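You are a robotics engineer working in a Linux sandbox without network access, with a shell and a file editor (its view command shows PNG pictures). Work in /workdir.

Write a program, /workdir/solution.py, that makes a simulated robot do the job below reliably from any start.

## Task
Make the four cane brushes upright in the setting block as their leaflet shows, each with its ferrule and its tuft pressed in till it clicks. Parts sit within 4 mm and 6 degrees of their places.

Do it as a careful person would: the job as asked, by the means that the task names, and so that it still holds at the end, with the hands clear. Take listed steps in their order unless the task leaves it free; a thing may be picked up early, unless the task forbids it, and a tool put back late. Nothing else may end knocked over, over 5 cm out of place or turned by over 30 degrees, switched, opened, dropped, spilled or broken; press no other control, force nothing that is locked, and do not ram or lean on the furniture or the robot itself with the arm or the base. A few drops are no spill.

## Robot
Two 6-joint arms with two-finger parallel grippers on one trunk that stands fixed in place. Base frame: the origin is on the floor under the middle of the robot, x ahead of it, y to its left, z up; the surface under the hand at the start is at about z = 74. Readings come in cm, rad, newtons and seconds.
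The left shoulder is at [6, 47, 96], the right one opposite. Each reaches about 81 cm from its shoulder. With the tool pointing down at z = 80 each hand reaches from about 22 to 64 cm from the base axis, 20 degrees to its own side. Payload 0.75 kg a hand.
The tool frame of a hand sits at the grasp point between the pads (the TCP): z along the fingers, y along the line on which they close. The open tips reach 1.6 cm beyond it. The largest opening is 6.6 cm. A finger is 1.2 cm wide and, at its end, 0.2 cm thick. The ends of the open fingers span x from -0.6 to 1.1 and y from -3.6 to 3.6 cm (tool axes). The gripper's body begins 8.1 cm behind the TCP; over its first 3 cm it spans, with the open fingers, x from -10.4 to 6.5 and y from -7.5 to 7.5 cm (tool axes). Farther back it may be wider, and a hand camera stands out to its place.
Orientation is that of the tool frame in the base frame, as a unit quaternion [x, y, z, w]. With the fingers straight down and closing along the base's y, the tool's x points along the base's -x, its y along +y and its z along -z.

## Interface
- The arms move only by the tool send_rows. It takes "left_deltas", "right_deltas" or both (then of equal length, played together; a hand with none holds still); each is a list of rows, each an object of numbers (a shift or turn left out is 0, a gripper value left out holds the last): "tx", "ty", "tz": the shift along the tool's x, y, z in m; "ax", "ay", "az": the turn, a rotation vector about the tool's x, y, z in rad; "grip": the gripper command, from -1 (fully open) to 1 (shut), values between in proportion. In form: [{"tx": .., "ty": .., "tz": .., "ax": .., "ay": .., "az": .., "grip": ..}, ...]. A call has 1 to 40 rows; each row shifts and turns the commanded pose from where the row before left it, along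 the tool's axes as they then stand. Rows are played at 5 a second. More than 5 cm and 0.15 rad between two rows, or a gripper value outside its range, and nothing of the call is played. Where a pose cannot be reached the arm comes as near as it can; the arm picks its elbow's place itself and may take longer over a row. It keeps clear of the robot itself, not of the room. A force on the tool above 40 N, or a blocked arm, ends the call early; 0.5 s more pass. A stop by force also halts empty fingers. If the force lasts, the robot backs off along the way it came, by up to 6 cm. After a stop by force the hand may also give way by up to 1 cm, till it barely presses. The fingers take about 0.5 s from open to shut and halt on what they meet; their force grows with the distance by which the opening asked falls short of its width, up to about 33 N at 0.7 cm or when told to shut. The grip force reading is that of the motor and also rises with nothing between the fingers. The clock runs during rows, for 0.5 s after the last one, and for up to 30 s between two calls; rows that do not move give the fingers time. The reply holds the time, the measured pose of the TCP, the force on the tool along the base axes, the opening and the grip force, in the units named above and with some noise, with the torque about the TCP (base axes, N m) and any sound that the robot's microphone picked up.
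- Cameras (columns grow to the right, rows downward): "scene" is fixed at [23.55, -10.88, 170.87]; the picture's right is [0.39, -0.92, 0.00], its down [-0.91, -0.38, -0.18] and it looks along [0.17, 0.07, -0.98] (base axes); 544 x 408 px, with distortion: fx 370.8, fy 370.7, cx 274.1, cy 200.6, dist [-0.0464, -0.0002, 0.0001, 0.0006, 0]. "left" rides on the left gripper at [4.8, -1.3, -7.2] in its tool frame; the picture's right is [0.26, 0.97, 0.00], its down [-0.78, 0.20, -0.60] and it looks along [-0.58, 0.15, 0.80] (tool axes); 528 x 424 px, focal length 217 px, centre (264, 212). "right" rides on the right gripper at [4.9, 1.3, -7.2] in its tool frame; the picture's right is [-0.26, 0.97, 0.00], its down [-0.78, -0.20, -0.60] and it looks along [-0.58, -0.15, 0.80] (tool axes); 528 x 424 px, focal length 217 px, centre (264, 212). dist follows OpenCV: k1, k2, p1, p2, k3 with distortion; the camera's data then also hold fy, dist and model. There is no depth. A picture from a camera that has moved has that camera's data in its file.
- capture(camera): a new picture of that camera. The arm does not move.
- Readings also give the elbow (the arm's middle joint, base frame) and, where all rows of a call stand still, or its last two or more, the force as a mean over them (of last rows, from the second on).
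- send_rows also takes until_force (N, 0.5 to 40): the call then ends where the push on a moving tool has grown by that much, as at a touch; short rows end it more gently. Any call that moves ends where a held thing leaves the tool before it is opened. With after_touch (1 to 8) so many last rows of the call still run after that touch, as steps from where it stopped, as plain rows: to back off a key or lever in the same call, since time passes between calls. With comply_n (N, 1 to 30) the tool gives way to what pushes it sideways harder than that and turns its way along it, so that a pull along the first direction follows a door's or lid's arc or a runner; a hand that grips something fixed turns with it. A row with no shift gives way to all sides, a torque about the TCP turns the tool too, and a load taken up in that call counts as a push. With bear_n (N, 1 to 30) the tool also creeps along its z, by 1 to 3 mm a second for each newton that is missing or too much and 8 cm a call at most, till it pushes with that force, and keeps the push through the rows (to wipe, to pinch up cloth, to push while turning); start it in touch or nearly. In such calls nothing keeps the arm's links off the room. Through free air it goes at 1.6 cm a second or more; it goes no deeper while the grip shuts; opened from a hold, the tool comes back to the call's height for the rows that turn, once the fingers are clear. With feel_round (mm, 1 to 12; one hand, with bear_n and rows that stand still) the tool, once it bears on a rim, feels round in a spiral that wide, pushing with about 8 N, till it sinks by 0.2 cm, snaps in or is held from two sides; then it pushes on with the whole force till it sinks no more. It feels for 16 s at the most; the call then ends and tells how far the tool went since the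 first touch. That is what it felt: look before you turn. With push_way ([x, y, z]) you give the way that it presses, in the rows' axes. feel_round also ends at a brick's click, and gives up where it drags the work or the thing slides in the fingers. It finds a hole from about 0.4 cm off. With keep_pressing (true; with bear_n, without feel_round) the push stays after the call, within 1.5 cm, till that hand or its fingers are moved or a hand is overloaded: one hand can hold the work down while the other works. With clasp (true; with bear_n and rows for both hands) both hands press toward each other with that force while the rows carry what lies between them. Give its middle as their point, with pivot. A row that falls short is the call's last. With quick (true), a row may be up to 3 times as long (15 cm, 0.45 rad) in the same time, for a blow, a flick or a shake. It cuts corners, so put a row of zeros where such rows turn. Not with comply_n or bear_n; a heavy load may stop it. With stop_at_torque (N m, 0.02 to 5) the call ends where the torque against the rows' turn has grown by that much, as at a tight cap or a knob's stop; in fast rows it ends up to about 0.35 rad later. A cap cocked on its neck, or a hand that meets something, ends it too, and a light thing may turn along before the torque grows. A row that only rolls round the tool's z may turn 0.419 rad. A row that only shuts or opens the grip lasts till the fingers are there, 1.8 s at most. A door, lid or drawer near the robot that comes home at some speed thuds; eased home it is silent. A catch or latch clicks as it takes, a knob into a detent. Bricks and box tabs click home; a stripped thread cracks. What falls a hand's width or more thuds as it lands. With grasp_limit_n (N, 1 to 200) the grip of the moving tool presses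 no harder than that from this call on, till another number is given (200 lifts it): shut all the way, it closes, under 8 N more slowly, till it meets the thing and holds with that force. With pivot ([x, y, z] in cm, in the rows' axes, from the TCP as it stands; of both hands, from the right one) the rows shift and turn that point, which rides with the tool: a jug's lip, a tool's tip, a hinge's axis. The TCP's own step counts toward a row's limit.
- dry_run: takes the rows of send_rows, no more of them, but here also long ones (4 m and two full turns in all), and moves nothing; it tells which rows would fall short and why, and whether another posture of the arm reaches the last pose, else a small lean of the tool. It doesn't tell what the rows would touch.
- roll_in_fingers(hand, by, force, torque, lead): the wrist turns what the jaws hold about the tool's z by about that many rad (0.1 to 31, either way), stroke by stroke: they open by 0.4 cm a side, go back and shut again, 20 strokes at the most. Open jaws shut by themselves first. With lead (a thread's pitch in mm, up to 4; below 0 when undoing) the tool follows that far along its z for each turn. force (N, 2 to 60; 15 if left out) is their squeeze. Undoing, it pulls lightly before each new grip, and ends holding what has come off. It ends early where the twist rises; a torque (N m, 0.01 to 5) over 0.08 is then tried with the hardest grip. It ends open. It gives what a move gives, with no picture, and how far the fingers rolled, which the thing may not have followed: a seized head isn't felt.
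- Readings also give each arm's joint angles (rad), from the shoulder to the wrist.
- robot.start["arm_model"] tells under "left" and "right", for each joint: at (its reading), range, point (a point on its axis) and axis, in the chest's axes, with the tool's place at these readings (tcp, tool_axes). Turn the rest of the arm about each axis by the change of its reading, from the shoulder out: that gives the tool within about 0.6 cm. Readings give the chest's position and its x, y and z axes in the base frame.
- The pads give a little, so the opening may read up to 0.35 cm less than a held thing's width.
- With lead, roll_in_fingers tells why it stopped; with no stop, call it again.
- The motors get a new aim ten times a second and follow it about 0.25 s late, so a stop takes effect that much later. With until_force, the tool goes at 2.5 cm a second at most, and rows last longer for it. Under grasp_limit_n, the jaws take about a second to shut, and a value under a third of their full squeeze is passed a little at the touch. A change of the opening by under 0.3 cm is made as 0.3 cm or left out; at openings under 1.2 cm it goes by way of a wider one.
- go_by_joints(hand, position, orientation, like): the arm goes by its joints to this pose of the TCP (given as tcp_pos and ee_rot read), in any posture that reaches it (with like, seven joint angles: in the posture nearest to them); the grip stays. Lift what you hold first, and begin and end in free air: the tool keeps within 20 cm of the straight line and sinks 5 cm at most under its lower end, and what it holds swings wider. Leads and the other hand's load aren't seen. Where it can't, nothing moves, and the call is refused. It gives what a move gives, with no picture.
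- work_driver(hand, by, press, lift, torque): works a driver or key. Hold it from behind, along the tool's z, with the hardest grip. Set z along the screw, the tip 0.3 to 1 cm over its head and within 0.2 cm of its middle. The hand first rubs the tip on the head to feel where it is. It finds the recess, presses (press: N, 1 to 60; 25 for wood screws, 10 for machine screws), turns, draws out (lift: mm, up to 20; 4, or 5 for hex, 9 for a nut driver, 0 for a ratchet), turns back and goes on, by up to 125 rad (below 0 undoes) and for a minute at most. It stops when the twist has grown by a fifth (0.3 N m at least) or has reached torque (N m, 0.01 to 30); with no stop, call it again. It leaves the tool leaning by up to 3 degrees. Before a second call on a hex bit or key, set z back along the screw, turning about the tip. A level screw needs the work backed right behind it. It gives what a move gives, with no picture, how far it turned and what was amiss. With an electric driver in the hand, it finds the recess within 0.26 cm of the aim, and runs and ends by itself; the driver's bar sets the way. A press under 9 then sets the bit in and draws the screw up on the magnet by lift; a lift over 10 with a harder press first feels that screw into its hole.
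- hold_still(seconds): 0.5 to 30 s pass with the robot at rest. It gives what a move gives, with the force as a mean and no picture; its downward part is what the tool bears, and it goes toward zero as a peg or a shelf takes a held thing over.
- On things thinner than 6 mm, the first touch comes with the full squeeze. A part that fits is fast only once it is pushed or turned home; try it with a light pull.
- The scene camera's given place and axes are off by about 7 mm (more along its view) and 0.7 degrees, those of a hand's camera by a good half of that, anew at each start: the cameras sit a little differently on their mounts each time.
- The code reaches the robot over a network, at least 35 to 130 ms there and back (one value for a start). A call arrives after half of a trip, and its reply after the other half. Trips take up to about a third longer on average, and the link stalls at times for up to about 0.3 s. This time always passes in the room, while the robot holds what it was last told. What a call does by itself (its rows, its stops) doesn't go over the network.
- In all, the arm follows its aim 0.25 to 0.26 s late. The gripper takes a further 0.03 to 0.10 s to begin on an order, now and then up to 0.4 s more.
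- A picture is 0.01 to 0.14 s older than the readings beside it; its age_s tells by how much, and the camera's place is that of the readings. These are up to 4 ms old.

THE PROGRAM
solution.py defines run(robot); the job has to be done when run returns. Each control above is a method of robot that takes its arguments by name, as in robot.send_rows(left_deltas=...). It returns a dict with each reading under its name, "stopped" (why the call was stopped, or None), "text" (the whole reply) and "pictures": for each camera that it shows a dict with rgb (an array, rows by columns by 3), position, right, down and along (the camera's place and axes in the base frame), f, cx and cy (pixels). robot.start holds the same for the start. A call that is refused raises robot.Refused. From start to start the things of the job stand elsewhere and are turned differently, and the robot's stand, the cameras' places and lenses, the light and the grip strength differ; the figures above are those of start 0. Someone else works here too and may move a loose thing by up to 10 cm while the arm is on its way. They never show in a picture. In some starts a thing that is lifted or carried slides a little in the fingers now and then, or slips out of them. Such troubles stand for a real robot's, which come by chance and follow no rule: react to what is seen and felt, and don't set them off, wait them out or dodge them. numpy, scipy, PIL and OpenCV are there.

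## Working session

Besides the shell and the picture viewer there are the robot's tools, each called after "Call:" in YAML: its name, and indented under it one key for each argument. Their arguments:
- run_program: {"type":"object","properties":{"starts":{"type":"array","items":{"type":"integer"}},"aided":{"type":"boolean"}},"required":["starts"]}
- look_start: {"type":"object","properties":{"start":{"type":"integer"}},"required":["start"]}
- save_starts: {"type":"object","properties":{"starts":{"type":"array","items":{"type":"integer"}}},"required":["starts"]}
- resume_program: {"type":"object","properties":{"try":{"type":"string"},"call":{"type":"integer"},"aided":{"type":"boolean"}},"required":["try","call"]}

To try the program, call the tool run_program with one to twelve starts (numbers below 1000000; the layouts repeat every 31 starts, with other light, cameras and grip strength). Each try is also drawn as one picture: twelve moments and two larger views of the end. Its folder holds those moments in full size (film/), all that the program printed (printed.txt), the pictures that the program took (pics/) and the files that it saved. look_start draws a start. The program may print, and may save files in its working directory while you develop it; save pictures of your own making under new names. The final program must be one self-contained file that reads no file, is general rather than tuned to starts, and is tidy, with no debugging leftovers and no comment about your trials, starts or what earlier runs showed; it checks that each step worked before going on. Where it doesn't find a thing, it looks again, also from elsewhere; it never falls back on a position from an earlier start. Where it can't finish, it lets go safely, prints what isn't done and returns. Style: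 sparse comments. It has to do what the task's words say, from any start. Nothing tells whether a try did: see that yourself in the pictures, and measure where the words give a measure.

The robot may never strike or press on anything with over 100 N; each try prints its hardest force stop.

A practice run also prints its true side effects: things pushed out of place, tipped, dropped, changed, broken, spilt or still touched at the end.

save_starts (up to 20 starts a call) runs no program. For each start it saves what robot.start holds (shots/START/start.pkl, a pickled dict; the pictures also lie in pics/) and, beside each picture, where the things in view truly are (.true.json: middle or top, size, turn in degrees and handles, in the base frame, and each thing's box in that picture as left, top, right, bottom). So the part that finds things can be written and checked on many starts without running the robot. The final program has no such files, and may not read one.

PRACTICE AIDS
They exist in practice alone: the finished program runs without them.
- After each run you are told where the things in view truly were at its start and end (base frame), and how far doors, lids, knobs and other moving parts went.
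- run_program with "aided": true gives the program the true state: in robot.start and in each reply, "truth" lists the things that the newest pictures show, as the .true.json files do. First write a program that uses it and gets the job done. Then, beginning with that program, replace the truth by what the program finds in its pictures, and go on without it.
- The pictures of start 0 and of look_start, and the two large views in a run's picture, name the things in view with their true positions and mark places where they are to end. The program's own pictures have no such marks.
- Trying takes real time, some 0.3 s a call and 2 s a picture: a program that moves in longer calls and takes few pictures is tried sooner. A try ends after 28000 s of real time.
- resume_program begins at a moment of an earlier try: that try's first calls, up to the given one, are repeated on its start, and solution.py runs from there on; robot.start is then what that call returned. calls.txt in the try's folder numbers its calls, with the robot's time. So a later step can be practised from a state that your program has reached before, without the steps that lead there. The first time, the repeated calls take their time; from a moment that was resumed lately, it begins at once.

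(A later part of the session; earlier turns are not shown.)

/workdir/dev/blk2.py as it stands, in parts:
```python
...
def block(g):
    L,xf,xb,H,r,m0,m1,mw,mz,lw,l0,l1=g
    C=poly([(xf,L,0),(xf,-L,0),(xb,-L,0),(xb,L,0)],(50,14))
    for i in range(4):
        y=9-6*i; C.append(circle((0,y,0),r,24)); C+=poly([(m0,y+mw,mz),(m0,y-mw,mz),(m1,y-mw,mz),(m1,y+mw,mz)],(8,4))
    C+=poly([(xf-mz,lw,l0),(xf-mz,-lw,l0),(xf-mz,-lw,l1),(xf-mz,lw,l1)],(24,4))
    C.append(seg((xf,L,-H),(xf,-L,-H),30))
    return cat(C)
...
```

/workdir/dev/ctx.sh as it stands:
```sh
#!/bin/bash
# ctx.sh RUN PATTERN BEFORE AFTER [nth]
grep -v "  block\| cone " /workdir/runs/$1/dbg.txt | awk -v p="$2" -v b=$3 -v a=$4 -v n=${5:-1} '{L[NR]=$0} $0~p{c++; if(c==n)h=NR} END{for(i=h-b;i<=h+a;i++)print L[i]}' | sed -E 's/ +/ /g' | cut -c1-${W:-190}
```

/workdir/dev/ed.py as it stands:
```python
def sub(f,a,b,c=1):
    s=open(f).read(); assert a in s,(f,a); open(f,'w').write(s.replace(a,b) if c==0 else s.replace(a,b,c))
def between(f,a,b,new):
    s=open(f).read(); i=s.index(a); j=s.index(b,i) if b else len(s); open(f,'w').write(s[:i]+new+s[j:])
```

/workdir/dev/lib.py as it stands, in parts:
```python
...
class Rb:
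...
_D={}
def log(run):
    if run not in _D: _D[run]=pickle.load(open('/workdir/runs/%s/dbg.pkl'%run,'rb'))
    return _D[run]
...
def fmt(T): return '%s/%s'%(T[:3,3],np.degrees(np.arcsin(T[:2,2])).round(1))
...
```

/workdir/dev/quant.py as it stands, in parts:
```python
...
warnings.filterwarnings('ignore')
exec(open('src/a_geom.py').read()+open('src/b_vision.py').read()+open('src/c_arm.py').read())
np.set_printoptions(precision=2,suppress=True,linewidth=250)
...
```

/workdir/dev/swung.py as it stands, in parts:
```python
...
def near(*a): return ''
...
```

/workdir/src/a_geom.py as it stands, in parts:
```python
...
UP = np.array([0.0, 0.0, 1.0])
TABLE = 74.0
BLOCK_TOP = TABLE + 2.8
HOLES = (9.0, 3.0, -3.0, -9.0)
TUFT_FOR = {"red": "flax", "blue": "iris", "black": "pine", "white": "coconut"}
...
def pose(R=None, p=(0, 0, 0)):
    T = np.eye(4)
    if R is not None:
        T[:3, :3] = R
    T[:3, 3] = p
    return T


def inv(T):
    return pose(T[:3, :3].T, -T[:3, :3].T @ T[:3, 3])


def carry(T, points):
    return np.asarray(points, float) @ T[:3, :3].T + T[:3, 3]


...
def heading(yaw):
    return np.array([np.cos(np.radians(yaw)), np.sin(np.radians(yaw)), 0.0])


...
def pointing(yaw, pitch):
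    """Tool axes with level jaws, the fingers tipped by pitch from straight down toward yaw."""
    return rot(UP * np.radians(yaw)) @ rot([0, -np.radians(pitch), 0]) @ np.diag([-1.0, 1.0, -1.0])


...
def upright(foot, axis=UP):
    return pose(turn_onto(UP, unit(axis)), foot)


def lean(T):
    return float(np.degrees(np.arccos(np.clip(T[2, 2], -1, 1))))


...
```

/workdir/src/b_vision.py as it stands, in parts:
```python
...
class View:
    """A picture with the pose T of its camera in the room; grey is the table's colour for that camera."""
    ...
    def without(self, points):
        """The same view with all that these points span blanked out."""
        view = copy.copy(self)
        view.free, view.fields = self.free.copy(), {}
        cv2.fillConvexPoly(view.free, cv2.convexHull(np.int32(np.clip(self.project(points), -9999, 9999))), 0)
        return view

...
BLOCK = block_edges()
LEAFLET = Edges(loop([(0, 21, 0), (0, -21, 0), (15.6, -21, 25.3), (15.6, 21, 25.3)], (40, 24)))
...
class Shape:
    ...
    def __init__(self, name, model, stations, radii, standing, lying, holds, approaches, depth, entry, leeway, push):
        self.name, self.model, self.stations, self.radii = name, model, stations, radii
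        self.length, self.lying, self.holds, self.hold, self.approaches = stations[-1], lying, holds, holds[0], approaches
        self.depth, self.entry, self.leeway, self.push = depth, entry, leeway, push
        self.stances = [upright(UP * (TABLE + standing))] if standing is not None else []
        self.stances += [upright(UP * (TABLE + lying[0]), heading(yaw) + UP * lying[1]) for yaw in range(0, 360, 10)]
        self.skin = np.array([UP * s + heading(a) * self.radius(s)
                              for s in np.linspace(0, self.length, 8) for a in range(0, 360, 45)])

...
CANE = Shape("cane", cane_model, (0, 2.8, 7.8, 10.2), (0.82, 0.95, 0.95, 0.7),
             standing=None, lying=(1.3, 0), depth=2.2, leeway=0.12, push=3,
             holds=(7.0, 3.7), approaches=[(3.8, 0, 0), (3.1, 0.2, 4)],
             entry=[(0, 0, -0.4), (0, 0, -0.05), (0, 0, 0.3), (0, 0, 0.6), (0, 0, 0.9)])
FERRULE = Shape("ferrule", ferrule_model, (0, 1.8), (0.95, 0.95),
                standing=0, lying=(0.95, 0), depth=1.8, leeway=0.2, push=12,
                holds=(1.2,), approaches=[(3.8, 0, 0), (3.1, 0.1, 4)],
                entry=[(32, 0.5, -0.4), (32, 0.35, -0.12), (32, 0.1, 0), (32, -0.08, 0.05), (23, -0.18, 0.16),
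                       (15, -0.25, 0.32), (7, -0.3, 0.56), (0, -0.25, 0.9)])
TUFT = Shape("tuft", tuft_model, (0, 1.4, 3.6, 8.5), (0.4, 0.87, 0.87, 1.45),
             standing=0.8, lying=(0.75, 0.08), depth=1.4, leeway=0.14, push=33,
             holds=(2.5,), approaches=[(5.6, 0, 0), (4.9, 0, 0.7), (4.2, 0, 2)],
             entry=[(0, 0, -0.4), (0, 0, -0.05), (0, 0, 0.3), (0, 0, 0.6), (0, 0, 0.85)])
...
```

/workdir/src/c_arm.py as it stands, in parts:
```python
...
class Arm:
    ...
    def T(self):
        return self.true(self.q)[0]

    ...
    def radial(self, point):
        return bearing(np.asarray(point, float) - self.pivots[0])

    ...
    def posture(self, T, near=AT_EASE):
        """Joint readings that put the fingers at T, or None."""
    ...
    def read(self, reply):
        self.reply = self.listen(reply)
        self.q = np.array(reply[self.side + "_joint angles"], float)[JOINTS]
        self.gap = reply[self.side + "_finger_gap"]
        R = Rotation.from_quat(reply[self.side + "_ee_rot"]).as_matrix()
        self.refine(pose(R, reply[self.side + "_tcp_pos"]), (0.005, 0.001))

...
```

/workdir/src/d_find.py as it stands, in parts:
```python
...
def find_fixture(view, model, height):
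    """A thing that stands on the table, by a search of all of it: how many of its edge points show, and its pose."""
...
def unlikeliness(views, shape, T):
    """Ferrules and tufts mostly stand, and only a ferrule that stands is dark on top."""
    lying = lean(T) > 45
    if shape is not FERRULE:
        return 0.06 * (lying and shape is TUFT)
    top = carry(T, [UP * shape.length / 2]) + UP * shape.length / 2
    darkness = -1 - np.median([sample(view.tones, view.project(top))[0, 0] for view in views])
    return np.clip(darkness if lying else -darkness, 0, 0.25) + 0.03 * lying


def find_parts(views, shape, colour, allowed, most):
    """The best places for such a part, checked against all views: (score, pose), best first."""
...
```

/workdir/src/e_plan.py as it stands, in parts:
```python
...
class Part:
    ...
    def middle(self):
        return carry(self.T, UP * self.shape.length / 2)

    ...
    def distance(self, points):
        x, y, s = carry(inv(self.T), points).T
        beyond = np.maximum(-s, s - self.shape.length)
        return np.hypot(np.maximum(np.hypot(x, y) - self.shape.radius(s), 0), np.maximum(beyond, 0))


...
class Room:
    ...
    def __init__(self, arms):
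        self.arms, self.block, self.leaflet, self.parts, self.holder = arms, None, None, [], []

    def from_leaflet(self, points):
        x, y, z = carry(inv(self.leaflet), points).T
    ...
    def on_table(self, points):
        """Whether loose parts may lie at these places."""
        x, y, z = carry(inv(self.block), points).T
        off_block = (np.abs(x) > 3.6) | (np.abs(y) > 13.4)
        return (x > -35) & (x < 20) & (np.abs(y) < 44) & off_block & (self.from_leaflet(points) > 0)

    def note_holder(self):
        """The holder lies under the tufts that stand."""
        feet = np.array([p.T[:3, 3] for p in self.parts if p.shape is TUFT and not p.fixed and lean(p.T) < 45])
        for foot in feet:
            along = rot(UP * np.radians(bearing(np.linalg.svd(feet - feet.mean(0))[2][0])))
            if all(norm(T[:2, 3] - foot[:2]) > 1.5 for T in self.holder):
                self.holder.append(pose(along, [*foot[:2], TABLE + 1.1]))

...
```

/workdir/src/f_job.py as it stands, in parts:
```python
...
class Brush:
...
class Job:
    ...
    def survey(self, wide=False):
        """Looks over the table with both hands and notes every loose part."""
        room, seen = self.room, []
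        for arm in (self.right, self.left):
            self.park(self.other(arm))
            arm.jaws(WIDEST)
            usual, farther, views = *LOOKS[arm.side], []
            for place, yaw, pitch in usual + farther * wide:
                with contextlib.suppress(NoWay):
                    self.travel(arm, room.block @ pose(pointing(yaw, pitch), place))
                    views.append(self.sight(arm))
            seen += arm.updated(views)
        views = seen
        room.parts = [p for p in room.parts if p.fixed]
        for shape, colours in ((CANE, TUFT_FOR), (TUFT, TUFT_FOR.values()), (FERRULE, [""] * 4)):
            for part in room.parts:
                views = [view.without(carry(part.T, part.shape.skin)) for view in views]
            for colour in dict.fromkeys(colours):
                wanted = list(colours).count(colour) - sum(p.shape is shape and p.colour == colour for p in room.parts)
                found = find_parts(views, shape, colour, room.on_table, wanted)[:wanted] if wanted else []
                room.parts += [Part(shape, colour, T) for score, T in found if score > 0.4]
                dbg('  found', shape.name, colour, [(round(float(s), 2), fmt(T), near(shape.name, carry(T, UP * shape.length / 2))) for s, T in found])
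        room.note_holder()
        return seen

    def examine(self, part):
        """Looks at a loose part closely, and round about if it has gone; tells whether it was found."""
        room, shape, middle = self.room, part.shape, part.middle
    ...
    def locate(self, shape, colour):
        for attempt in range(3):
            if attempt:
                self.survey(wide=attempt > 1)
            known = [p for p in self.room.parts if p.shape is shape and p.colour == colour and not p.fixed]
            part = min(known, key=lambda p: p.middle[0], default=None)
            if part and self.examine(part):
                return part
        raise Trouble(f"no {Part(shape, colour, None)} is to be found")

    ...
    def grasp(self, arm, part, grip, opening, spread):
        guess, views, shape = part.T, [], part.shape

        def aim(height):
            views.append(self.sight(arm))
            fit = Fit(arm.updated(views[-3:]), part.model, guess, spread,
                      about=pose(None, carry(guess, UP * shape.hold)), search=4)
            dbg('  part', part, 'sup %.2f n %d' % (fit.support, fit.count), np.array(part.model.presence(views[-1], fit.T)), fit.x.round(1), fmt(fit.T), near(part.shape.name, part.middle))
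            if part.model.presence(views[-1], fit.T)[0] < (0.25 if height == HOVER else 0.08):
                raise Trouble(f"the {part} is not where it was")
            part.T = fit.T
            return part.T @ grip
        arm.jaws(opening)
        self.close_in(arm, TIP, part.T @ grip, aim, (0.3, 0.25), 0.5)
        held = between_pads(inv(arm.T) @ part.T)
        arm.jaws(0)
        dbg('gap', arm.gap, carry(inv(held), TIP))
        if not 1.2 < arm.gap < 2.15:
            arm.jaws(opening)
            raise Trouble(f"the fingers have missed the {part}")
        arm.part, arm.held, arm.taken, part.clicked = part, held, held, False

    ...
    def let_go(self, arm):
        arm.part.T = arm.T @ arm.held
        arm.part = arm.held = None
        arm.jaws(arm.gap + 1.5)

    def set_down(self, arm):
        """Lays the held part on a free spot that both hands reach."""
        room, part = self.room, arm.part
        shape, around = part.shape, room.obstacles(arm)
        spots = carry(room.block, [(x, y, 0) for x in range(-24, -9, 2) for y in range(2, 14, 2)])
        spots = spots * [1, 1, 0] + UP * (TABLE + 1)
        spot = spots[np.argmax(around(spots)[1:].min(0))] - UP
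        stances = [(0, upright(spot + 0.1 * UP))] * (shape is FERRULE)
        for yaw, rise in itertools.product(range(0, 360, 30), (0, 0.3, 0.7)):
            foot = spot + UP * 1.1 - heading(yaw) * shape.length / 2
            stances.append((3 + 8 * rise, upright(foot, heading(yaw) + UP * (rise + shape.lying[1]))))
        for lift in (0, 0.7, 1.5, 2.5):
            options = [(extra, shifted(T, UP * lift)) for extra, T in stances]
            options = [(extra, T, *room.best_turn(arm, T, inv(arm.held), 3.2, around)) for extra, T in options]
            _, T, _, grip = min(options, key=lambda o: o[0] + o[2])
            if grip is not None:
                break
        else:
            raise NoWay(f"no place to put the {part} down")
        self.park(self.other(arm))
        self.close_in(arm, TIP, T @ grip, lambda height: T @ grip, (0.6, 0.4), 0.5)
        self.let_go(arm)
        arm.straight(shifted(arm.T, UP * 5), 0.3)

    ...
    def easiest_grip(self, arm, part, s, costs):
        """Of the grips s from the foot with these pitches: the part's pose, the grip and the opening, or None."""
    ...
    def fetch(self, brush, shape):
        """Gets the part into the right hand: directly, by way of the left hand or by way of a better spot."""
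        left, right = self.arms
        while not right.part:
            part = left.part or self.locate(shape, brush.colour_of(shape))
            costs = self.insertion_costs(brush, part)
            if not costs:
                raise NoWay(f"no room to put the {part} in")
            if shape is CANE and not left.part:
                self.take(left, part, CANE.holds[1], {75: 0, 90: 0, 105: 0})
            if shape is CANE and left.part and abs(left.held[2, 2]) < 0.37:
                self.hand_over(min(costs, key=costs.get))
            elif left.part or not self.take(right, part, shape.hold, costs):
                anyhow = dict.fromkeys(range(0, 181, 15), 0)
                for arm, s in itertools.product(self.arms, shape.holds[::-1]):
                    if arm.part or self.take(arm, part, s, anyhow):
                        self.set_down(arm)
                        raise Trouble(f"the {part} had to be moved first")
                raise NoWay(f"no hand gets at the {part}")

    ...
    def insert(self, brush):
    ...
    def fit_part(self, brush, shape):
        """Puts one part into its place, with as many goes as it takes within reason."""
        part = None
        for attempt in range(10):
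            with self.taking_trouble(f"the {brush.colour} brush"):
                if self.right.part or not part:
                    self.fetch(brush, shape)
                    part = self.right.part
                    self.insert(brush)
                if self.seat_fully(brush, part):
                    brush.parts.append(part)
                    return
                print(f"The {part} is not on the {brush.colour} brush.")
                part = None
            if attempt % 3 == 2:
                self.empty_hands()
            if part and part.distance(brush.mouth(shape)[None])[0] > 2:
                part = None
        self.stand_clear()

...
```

```bash
cd /workdir && cat > /tmp/e5.py <<'E'
import sys; sys.path.insert(0,'dev')
from ed import *
J='src/f_job.py'; A='src/c_arm.py'; V='src/b_vision.py'; P='src/e_plan.py'; F='src/d_find.py'
sub(V,'''        self.stances = [upright(UP * (TABLE + standing))] if standing is not None else []
''','''        self.stances = [upright(UP * (TABLE + standing))]
''')
sub(V,"standing=None, lying=(1.3, 0)","standing=BLOCK_TOP - TABLE, lying=(1.3, 0)")
sub(V,"holds=(7.0, 3.7), approaches","holds=(7.0, 3.7, 1.4, 9.0), approaches")
sub(V,"holds=(2.5,), approaches=[(5.6, 0, 0), (4.9, 0, 0.7), (4.2, 0, 2)]","holds=(2.5, 4.6), approaches=[(5.6, 0, 0), (4.9, 0, 0.7), (4.2, 0, 2), (3.1, 0, 6)]")
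sub(P,"        off_block = (np.abs(x) > 3.6) | (np.abs(y) > 13.4)\n","        off_block = (np.abs(x) > 3.6) | (np.abs(y) > 13.4) | (z > 1.2)\n")
sub(F,'''    """Ferrules and tufts mostly stand, and only a ferrule that stands is dark on top."""
    lying = lean(T) > 45
    if shape is not FERRULE:
        return 0.06 * (lying and shape is TUFT)
''','''    """Canes mostly lie, tufts and ferrules mostly stand, and only a ferrule that stands is dark on top."""
    lying = lean(T) > 45
    if shape is not FERRULE:
        return 0.06 * (lying == (shape is TUFT))
''')
between(J,'''        views = seen
        room.parts = [p for p in room.parts if p.fixed]''','''        room.note_holder()
        return seen''','''        views = seen
        room.parts, room.stale = [p for p in room.parts if p.fixed], False
        for shape, colours in ((CANE, TUFT_FOR), (TUFT, TUFT_FOR.values()), (FERRULE, [""] * 4)):
            for part in room.parts:
                views = [view.without(carry(part.T, part.shape.skin)) for view in views]
            found = []
            for colour in dict.fromkeys(colours):
                wanted = list(colours).count(colour) - sum(p.shape is shape and p.colour == colour for p in room.parts)
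                best = find_parts(views, shape, colour, room.on_table, wanted)[:wanted] if wanted else []
                found += [(score, Part(shape, colour, T)) for score, T in best if score > 0.4]
                dbg('  found', shape.name, colour, [(round(float(s), 2), fmt(T), near(shape.name, carry(T, UP * shape.length / 2))) for s, T in best])
            for _, part in sorted(found, key=lambda f: -f[0]):
                if all(p.distance(part.middle[None])[0] > 0.3 for p in room.parts):
                    room.parts.append(part)
''')
sub(P,"        self.arms, self.block, self.leaflet, self.parts, self.holder = arms, None, None, [], []\n",
"        self.arms, self.block, self.leaflet, self.parts, self.holder = arms, None, None, [], []\n        self.stale = False\n")
sub(J,'''            if attempt:
                self.survey(wide=attempt > 1)''','''            if attempt or self.room.stale:
                self.survey(wide=attempt > 1)''')
sub(J,'''                    self.let_go(arm)
        for arm in self.arms[::-1]:''','''                    self.room.stale |= arm.gap < 0.9
                    self.let_go(arm)
        for arm in self.arms[::-1]:''')
sub(J,'''                print(f"The {part} is not on the {brush.colour} brush.")
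                part = None
''','''                print(f"The {part} is not on the {brush.colour} brush.")
                part, self.room.stale = None, True
''')
sub(J,"            if shape is CANE and not left.part:\n","            if shape is CANE and not left.part and lean(part.T) > 45:\n")
sub(J,"for arm, s in itertools.product(self.arms, shape.holds[::-1]):","for s, arm in itertools.product(shape.holds, self.arms):")
sub(J,"if not 1.2 < arm.gap < 2.15:","if not 1.05 < arm.gap < 2.15:")
E
python3 /tmp/e5.py
cat > dev/feas2.py <<'E'
import sys
exec(open('dev/lib.py').read()); cv2.setNumThreads(1)
last=[None]
def dbg(*a):
    if a[0]=='take': last[0]=a
def tp(t,L):
    c=np.array(t['centre'],float); a=heading(t['yaw']+90)+UP*(.08*('tuft' in t['name'])) if t['tilt']>45 else UP
    return upright(c-a*L/2,a)
def world(s,things):
    J=Job(Rb(s)); room=J.room; room.block=pose(None,[60.7,-8,BLOCK_TOP])
    sc=View(J.robot.start['pictures']['scene']); nb,Bs=find_fixture(sc,BLOCK,BLOCK_TOP); nl,L=find_fixture(sc,LEAFLET,TABLE+.5); room.leaflet=room.block@inv(Bs)@L if nb>80 else L
    J.brushes=[Brush(c,carry(room.block,[0,y,0])) for c,y in zip(TUFT_FOR,HOLES)]
    for ths in things:
        room.parts=[]
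        for t in ths:
            n=t['name']; k=(CANE,n.split('-')[0]) if 'bound' in n else (FERRULE,'') if 'ferrule' in n else (TUFT,n.split()[0]) if n.endswith('tuft') else None
            if k: room.parts.append(Part(*k,tp(t,k[0].length))); room.parts[-1].fixed=t['centre'][2]>79.5
        room.note_holder()
    for arm in J.arms:
        place = arm.pivots[0] * [0, 0.7, 0] + [36, 0, TABLE + 25]; arm.q=arm.posture(pose(pointing(arm.radial(place), 20), place))
    return J
if __name__=='__main__':
  for s,name in [(33,'pine tuft'),(35,'pine tuft'),(37,'flax tuft'),(37,'black cane'),(38,'black cane'),(39,'coconut tuft'),(40,'coconut tuft')]:
    D=log('035_start%d'%s); th={}
    for v in [D['views'][k] for k in sorted(D['views'])[-12:]]:
        for t in v['truth']: th[t['name'] if 'ferr' not in t['name'] else tuple(np.round(t['centre']))]=t
    J=world(s-31,[D['start']['truth'],th.values()]); p=[p for p in J.room.parts if str(p)==name][0]; print(s,name,p.middle,p.T[:3,2],end=': '); t=time.time()
    for h,arm in itertools.product(p.shape.holds,J.arms):
        w=J.easiest_grip(arm,p,h,dict.fromkeys(range(0,181,15),0)); print('%s%.1f'%(arm.side[0],h),last[0][3],last[0][4] and last[0][4][:3],end='; ')
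    print('%.0fs'%(time.time()-t),flush=True)
E
python3 dev/feas2.py
```

```text
33 pine tuft [ 45.39 -23.4   75.1 ] [ 0.99 -0.07  0.08]: l2.5 inf False; r2.5 inf False; l4.6 inf False; r4.6 inf False; 4s
35 pine tuft [ 54.5  -10.11  75.1 ] [0.22 0.97 0.08]: l2.5 inf False; r2.5 inf False; l4.6 inf False; r4.6 inf False; 2s
37 flax tuft [ 38.31 -19.81  75.1 ] [-0.73  0.68  0.08]: l2.5 inf False; r2.5 inf False; l4.6 inf False; r4.6 inf False; 4s
37 black cane [73.3 19.1 75. ] [-0.26  0.97  0.  ]: l7.0 inf False; r7.0 inf False; l3.7 inf False; r3.7 inf False; l1.4 inf False; r1.4 inf False; l9.0 inf False; r9.0 inf False; 1s
38 black cane [67.8 12.8 75. ] [ 0.09 -1.    0.  ]: l7.0 inf False; r7.0 inf False; l3.7 inf False; r3.7 inf False; l1.4 inf False; r1.4 inf False; l9.0 inf False; r9.0 inf False; 1s
39 coconut tuft [ 68.49 -25.5   75.1 ] [ 0.98 -0.16  0.08]: l2.5 inf False; r2.5 inf False; l4.6 inf False; r4.6 inf False; 2s
40 coconut tuft [ 59.29 -24.9   75.1 ] [0.95 0.29 0.08]: l2.5 inf False; r2.5 inf False; l4.6 inf False; r4.6 inf False; 3s
```

```bash
cd /workdir && cat > /tmp/m.py <<'E'
import sys; sys.path.insert(0,'/workdir/dev')
from lib import *
import lib
for d in sorted(glob.glob('/workdir/runs/034_start*'))+['/workdir/runs/035_start40']:
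    n=d.split('/')[-1]; D=log(n); out=[]
    for side in ('left','right'):
        last=None; o=''
        for i,(f,k,r) in enumerate(D['log']):
            g=r.get(side+'_finger_gap')
            if g is None: continue
            if last is not None and 1.2<last<2.1 and abs(g-last)>0.065 and g<2.1 and r.get(side+'_gripper_force',0)>0: o+=' #%d %.2f>%.2f'%(i+1,last,g)
            last=g
        out.append(side[0]+':'+o[:110])
    print(n[-3:],*out); del lib._D[n]
E
python3 /tmp/m.py; W=140 dev/ctx.sh 035_start40 "held thing left" 3 0
```

```text
100 l: r:
101 l: r:
102 l: r:
103 l: r:
116 l: r:
t93 l: r:
t94 l: #57 1.76>0.00 r:
t95 l: r:
t96 l: r:
t97 l: r:
t98 l: r:
t99 l: r:
t40 l: #184 1.73>0.00 r:
 295.3 #178 part white cane sup 0.67 n 149 [0.66 1. ] [ 0.4 -0.1 -0.7 0.1 -0.1 -0.8] [48.59 22.02 75.76]/[-21.6 -68.3 -1.3] <[48.3, 17.3, 75
 298.4 #181 part white cane sup 0.65 n 217 [0.61 1. ] [ 0.5 -0.2 -0.7 0.1 -0.1 -0.6] [48.58 22.03 75.8 ]/[-21.6 -68.4 -1.4] <[48.3, 17.3, 75
 301.5 #183 gap 1.73 [0.03 0.07 3.7 ]
 304.6 #184 TEXT send_rows ['stopped in row 11 (left hand): the held thing left the tool; the commanded pose is now the measured one']
```

```bash
cd /workdir && ls && wc -l src/*.py && cat build.sh && ls runs | tail -3
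```

```text
__pycache__
build.sh
dev
old
pics
runs
shots
solution.py
src
start0
v
   95 src/a_geom.py
  393 src/b_vision.py
  303 src/c_arm.py
   91 src/d_find.py
  184 src/e_plan.py
  624 src/f_job.py
 1690 total
#!/bin/bash
cd /workdir; cat src/*.py "$@" dev/dbg.py > solution.py; python3 -m py_compile solution.py
off5
off6
off7
```

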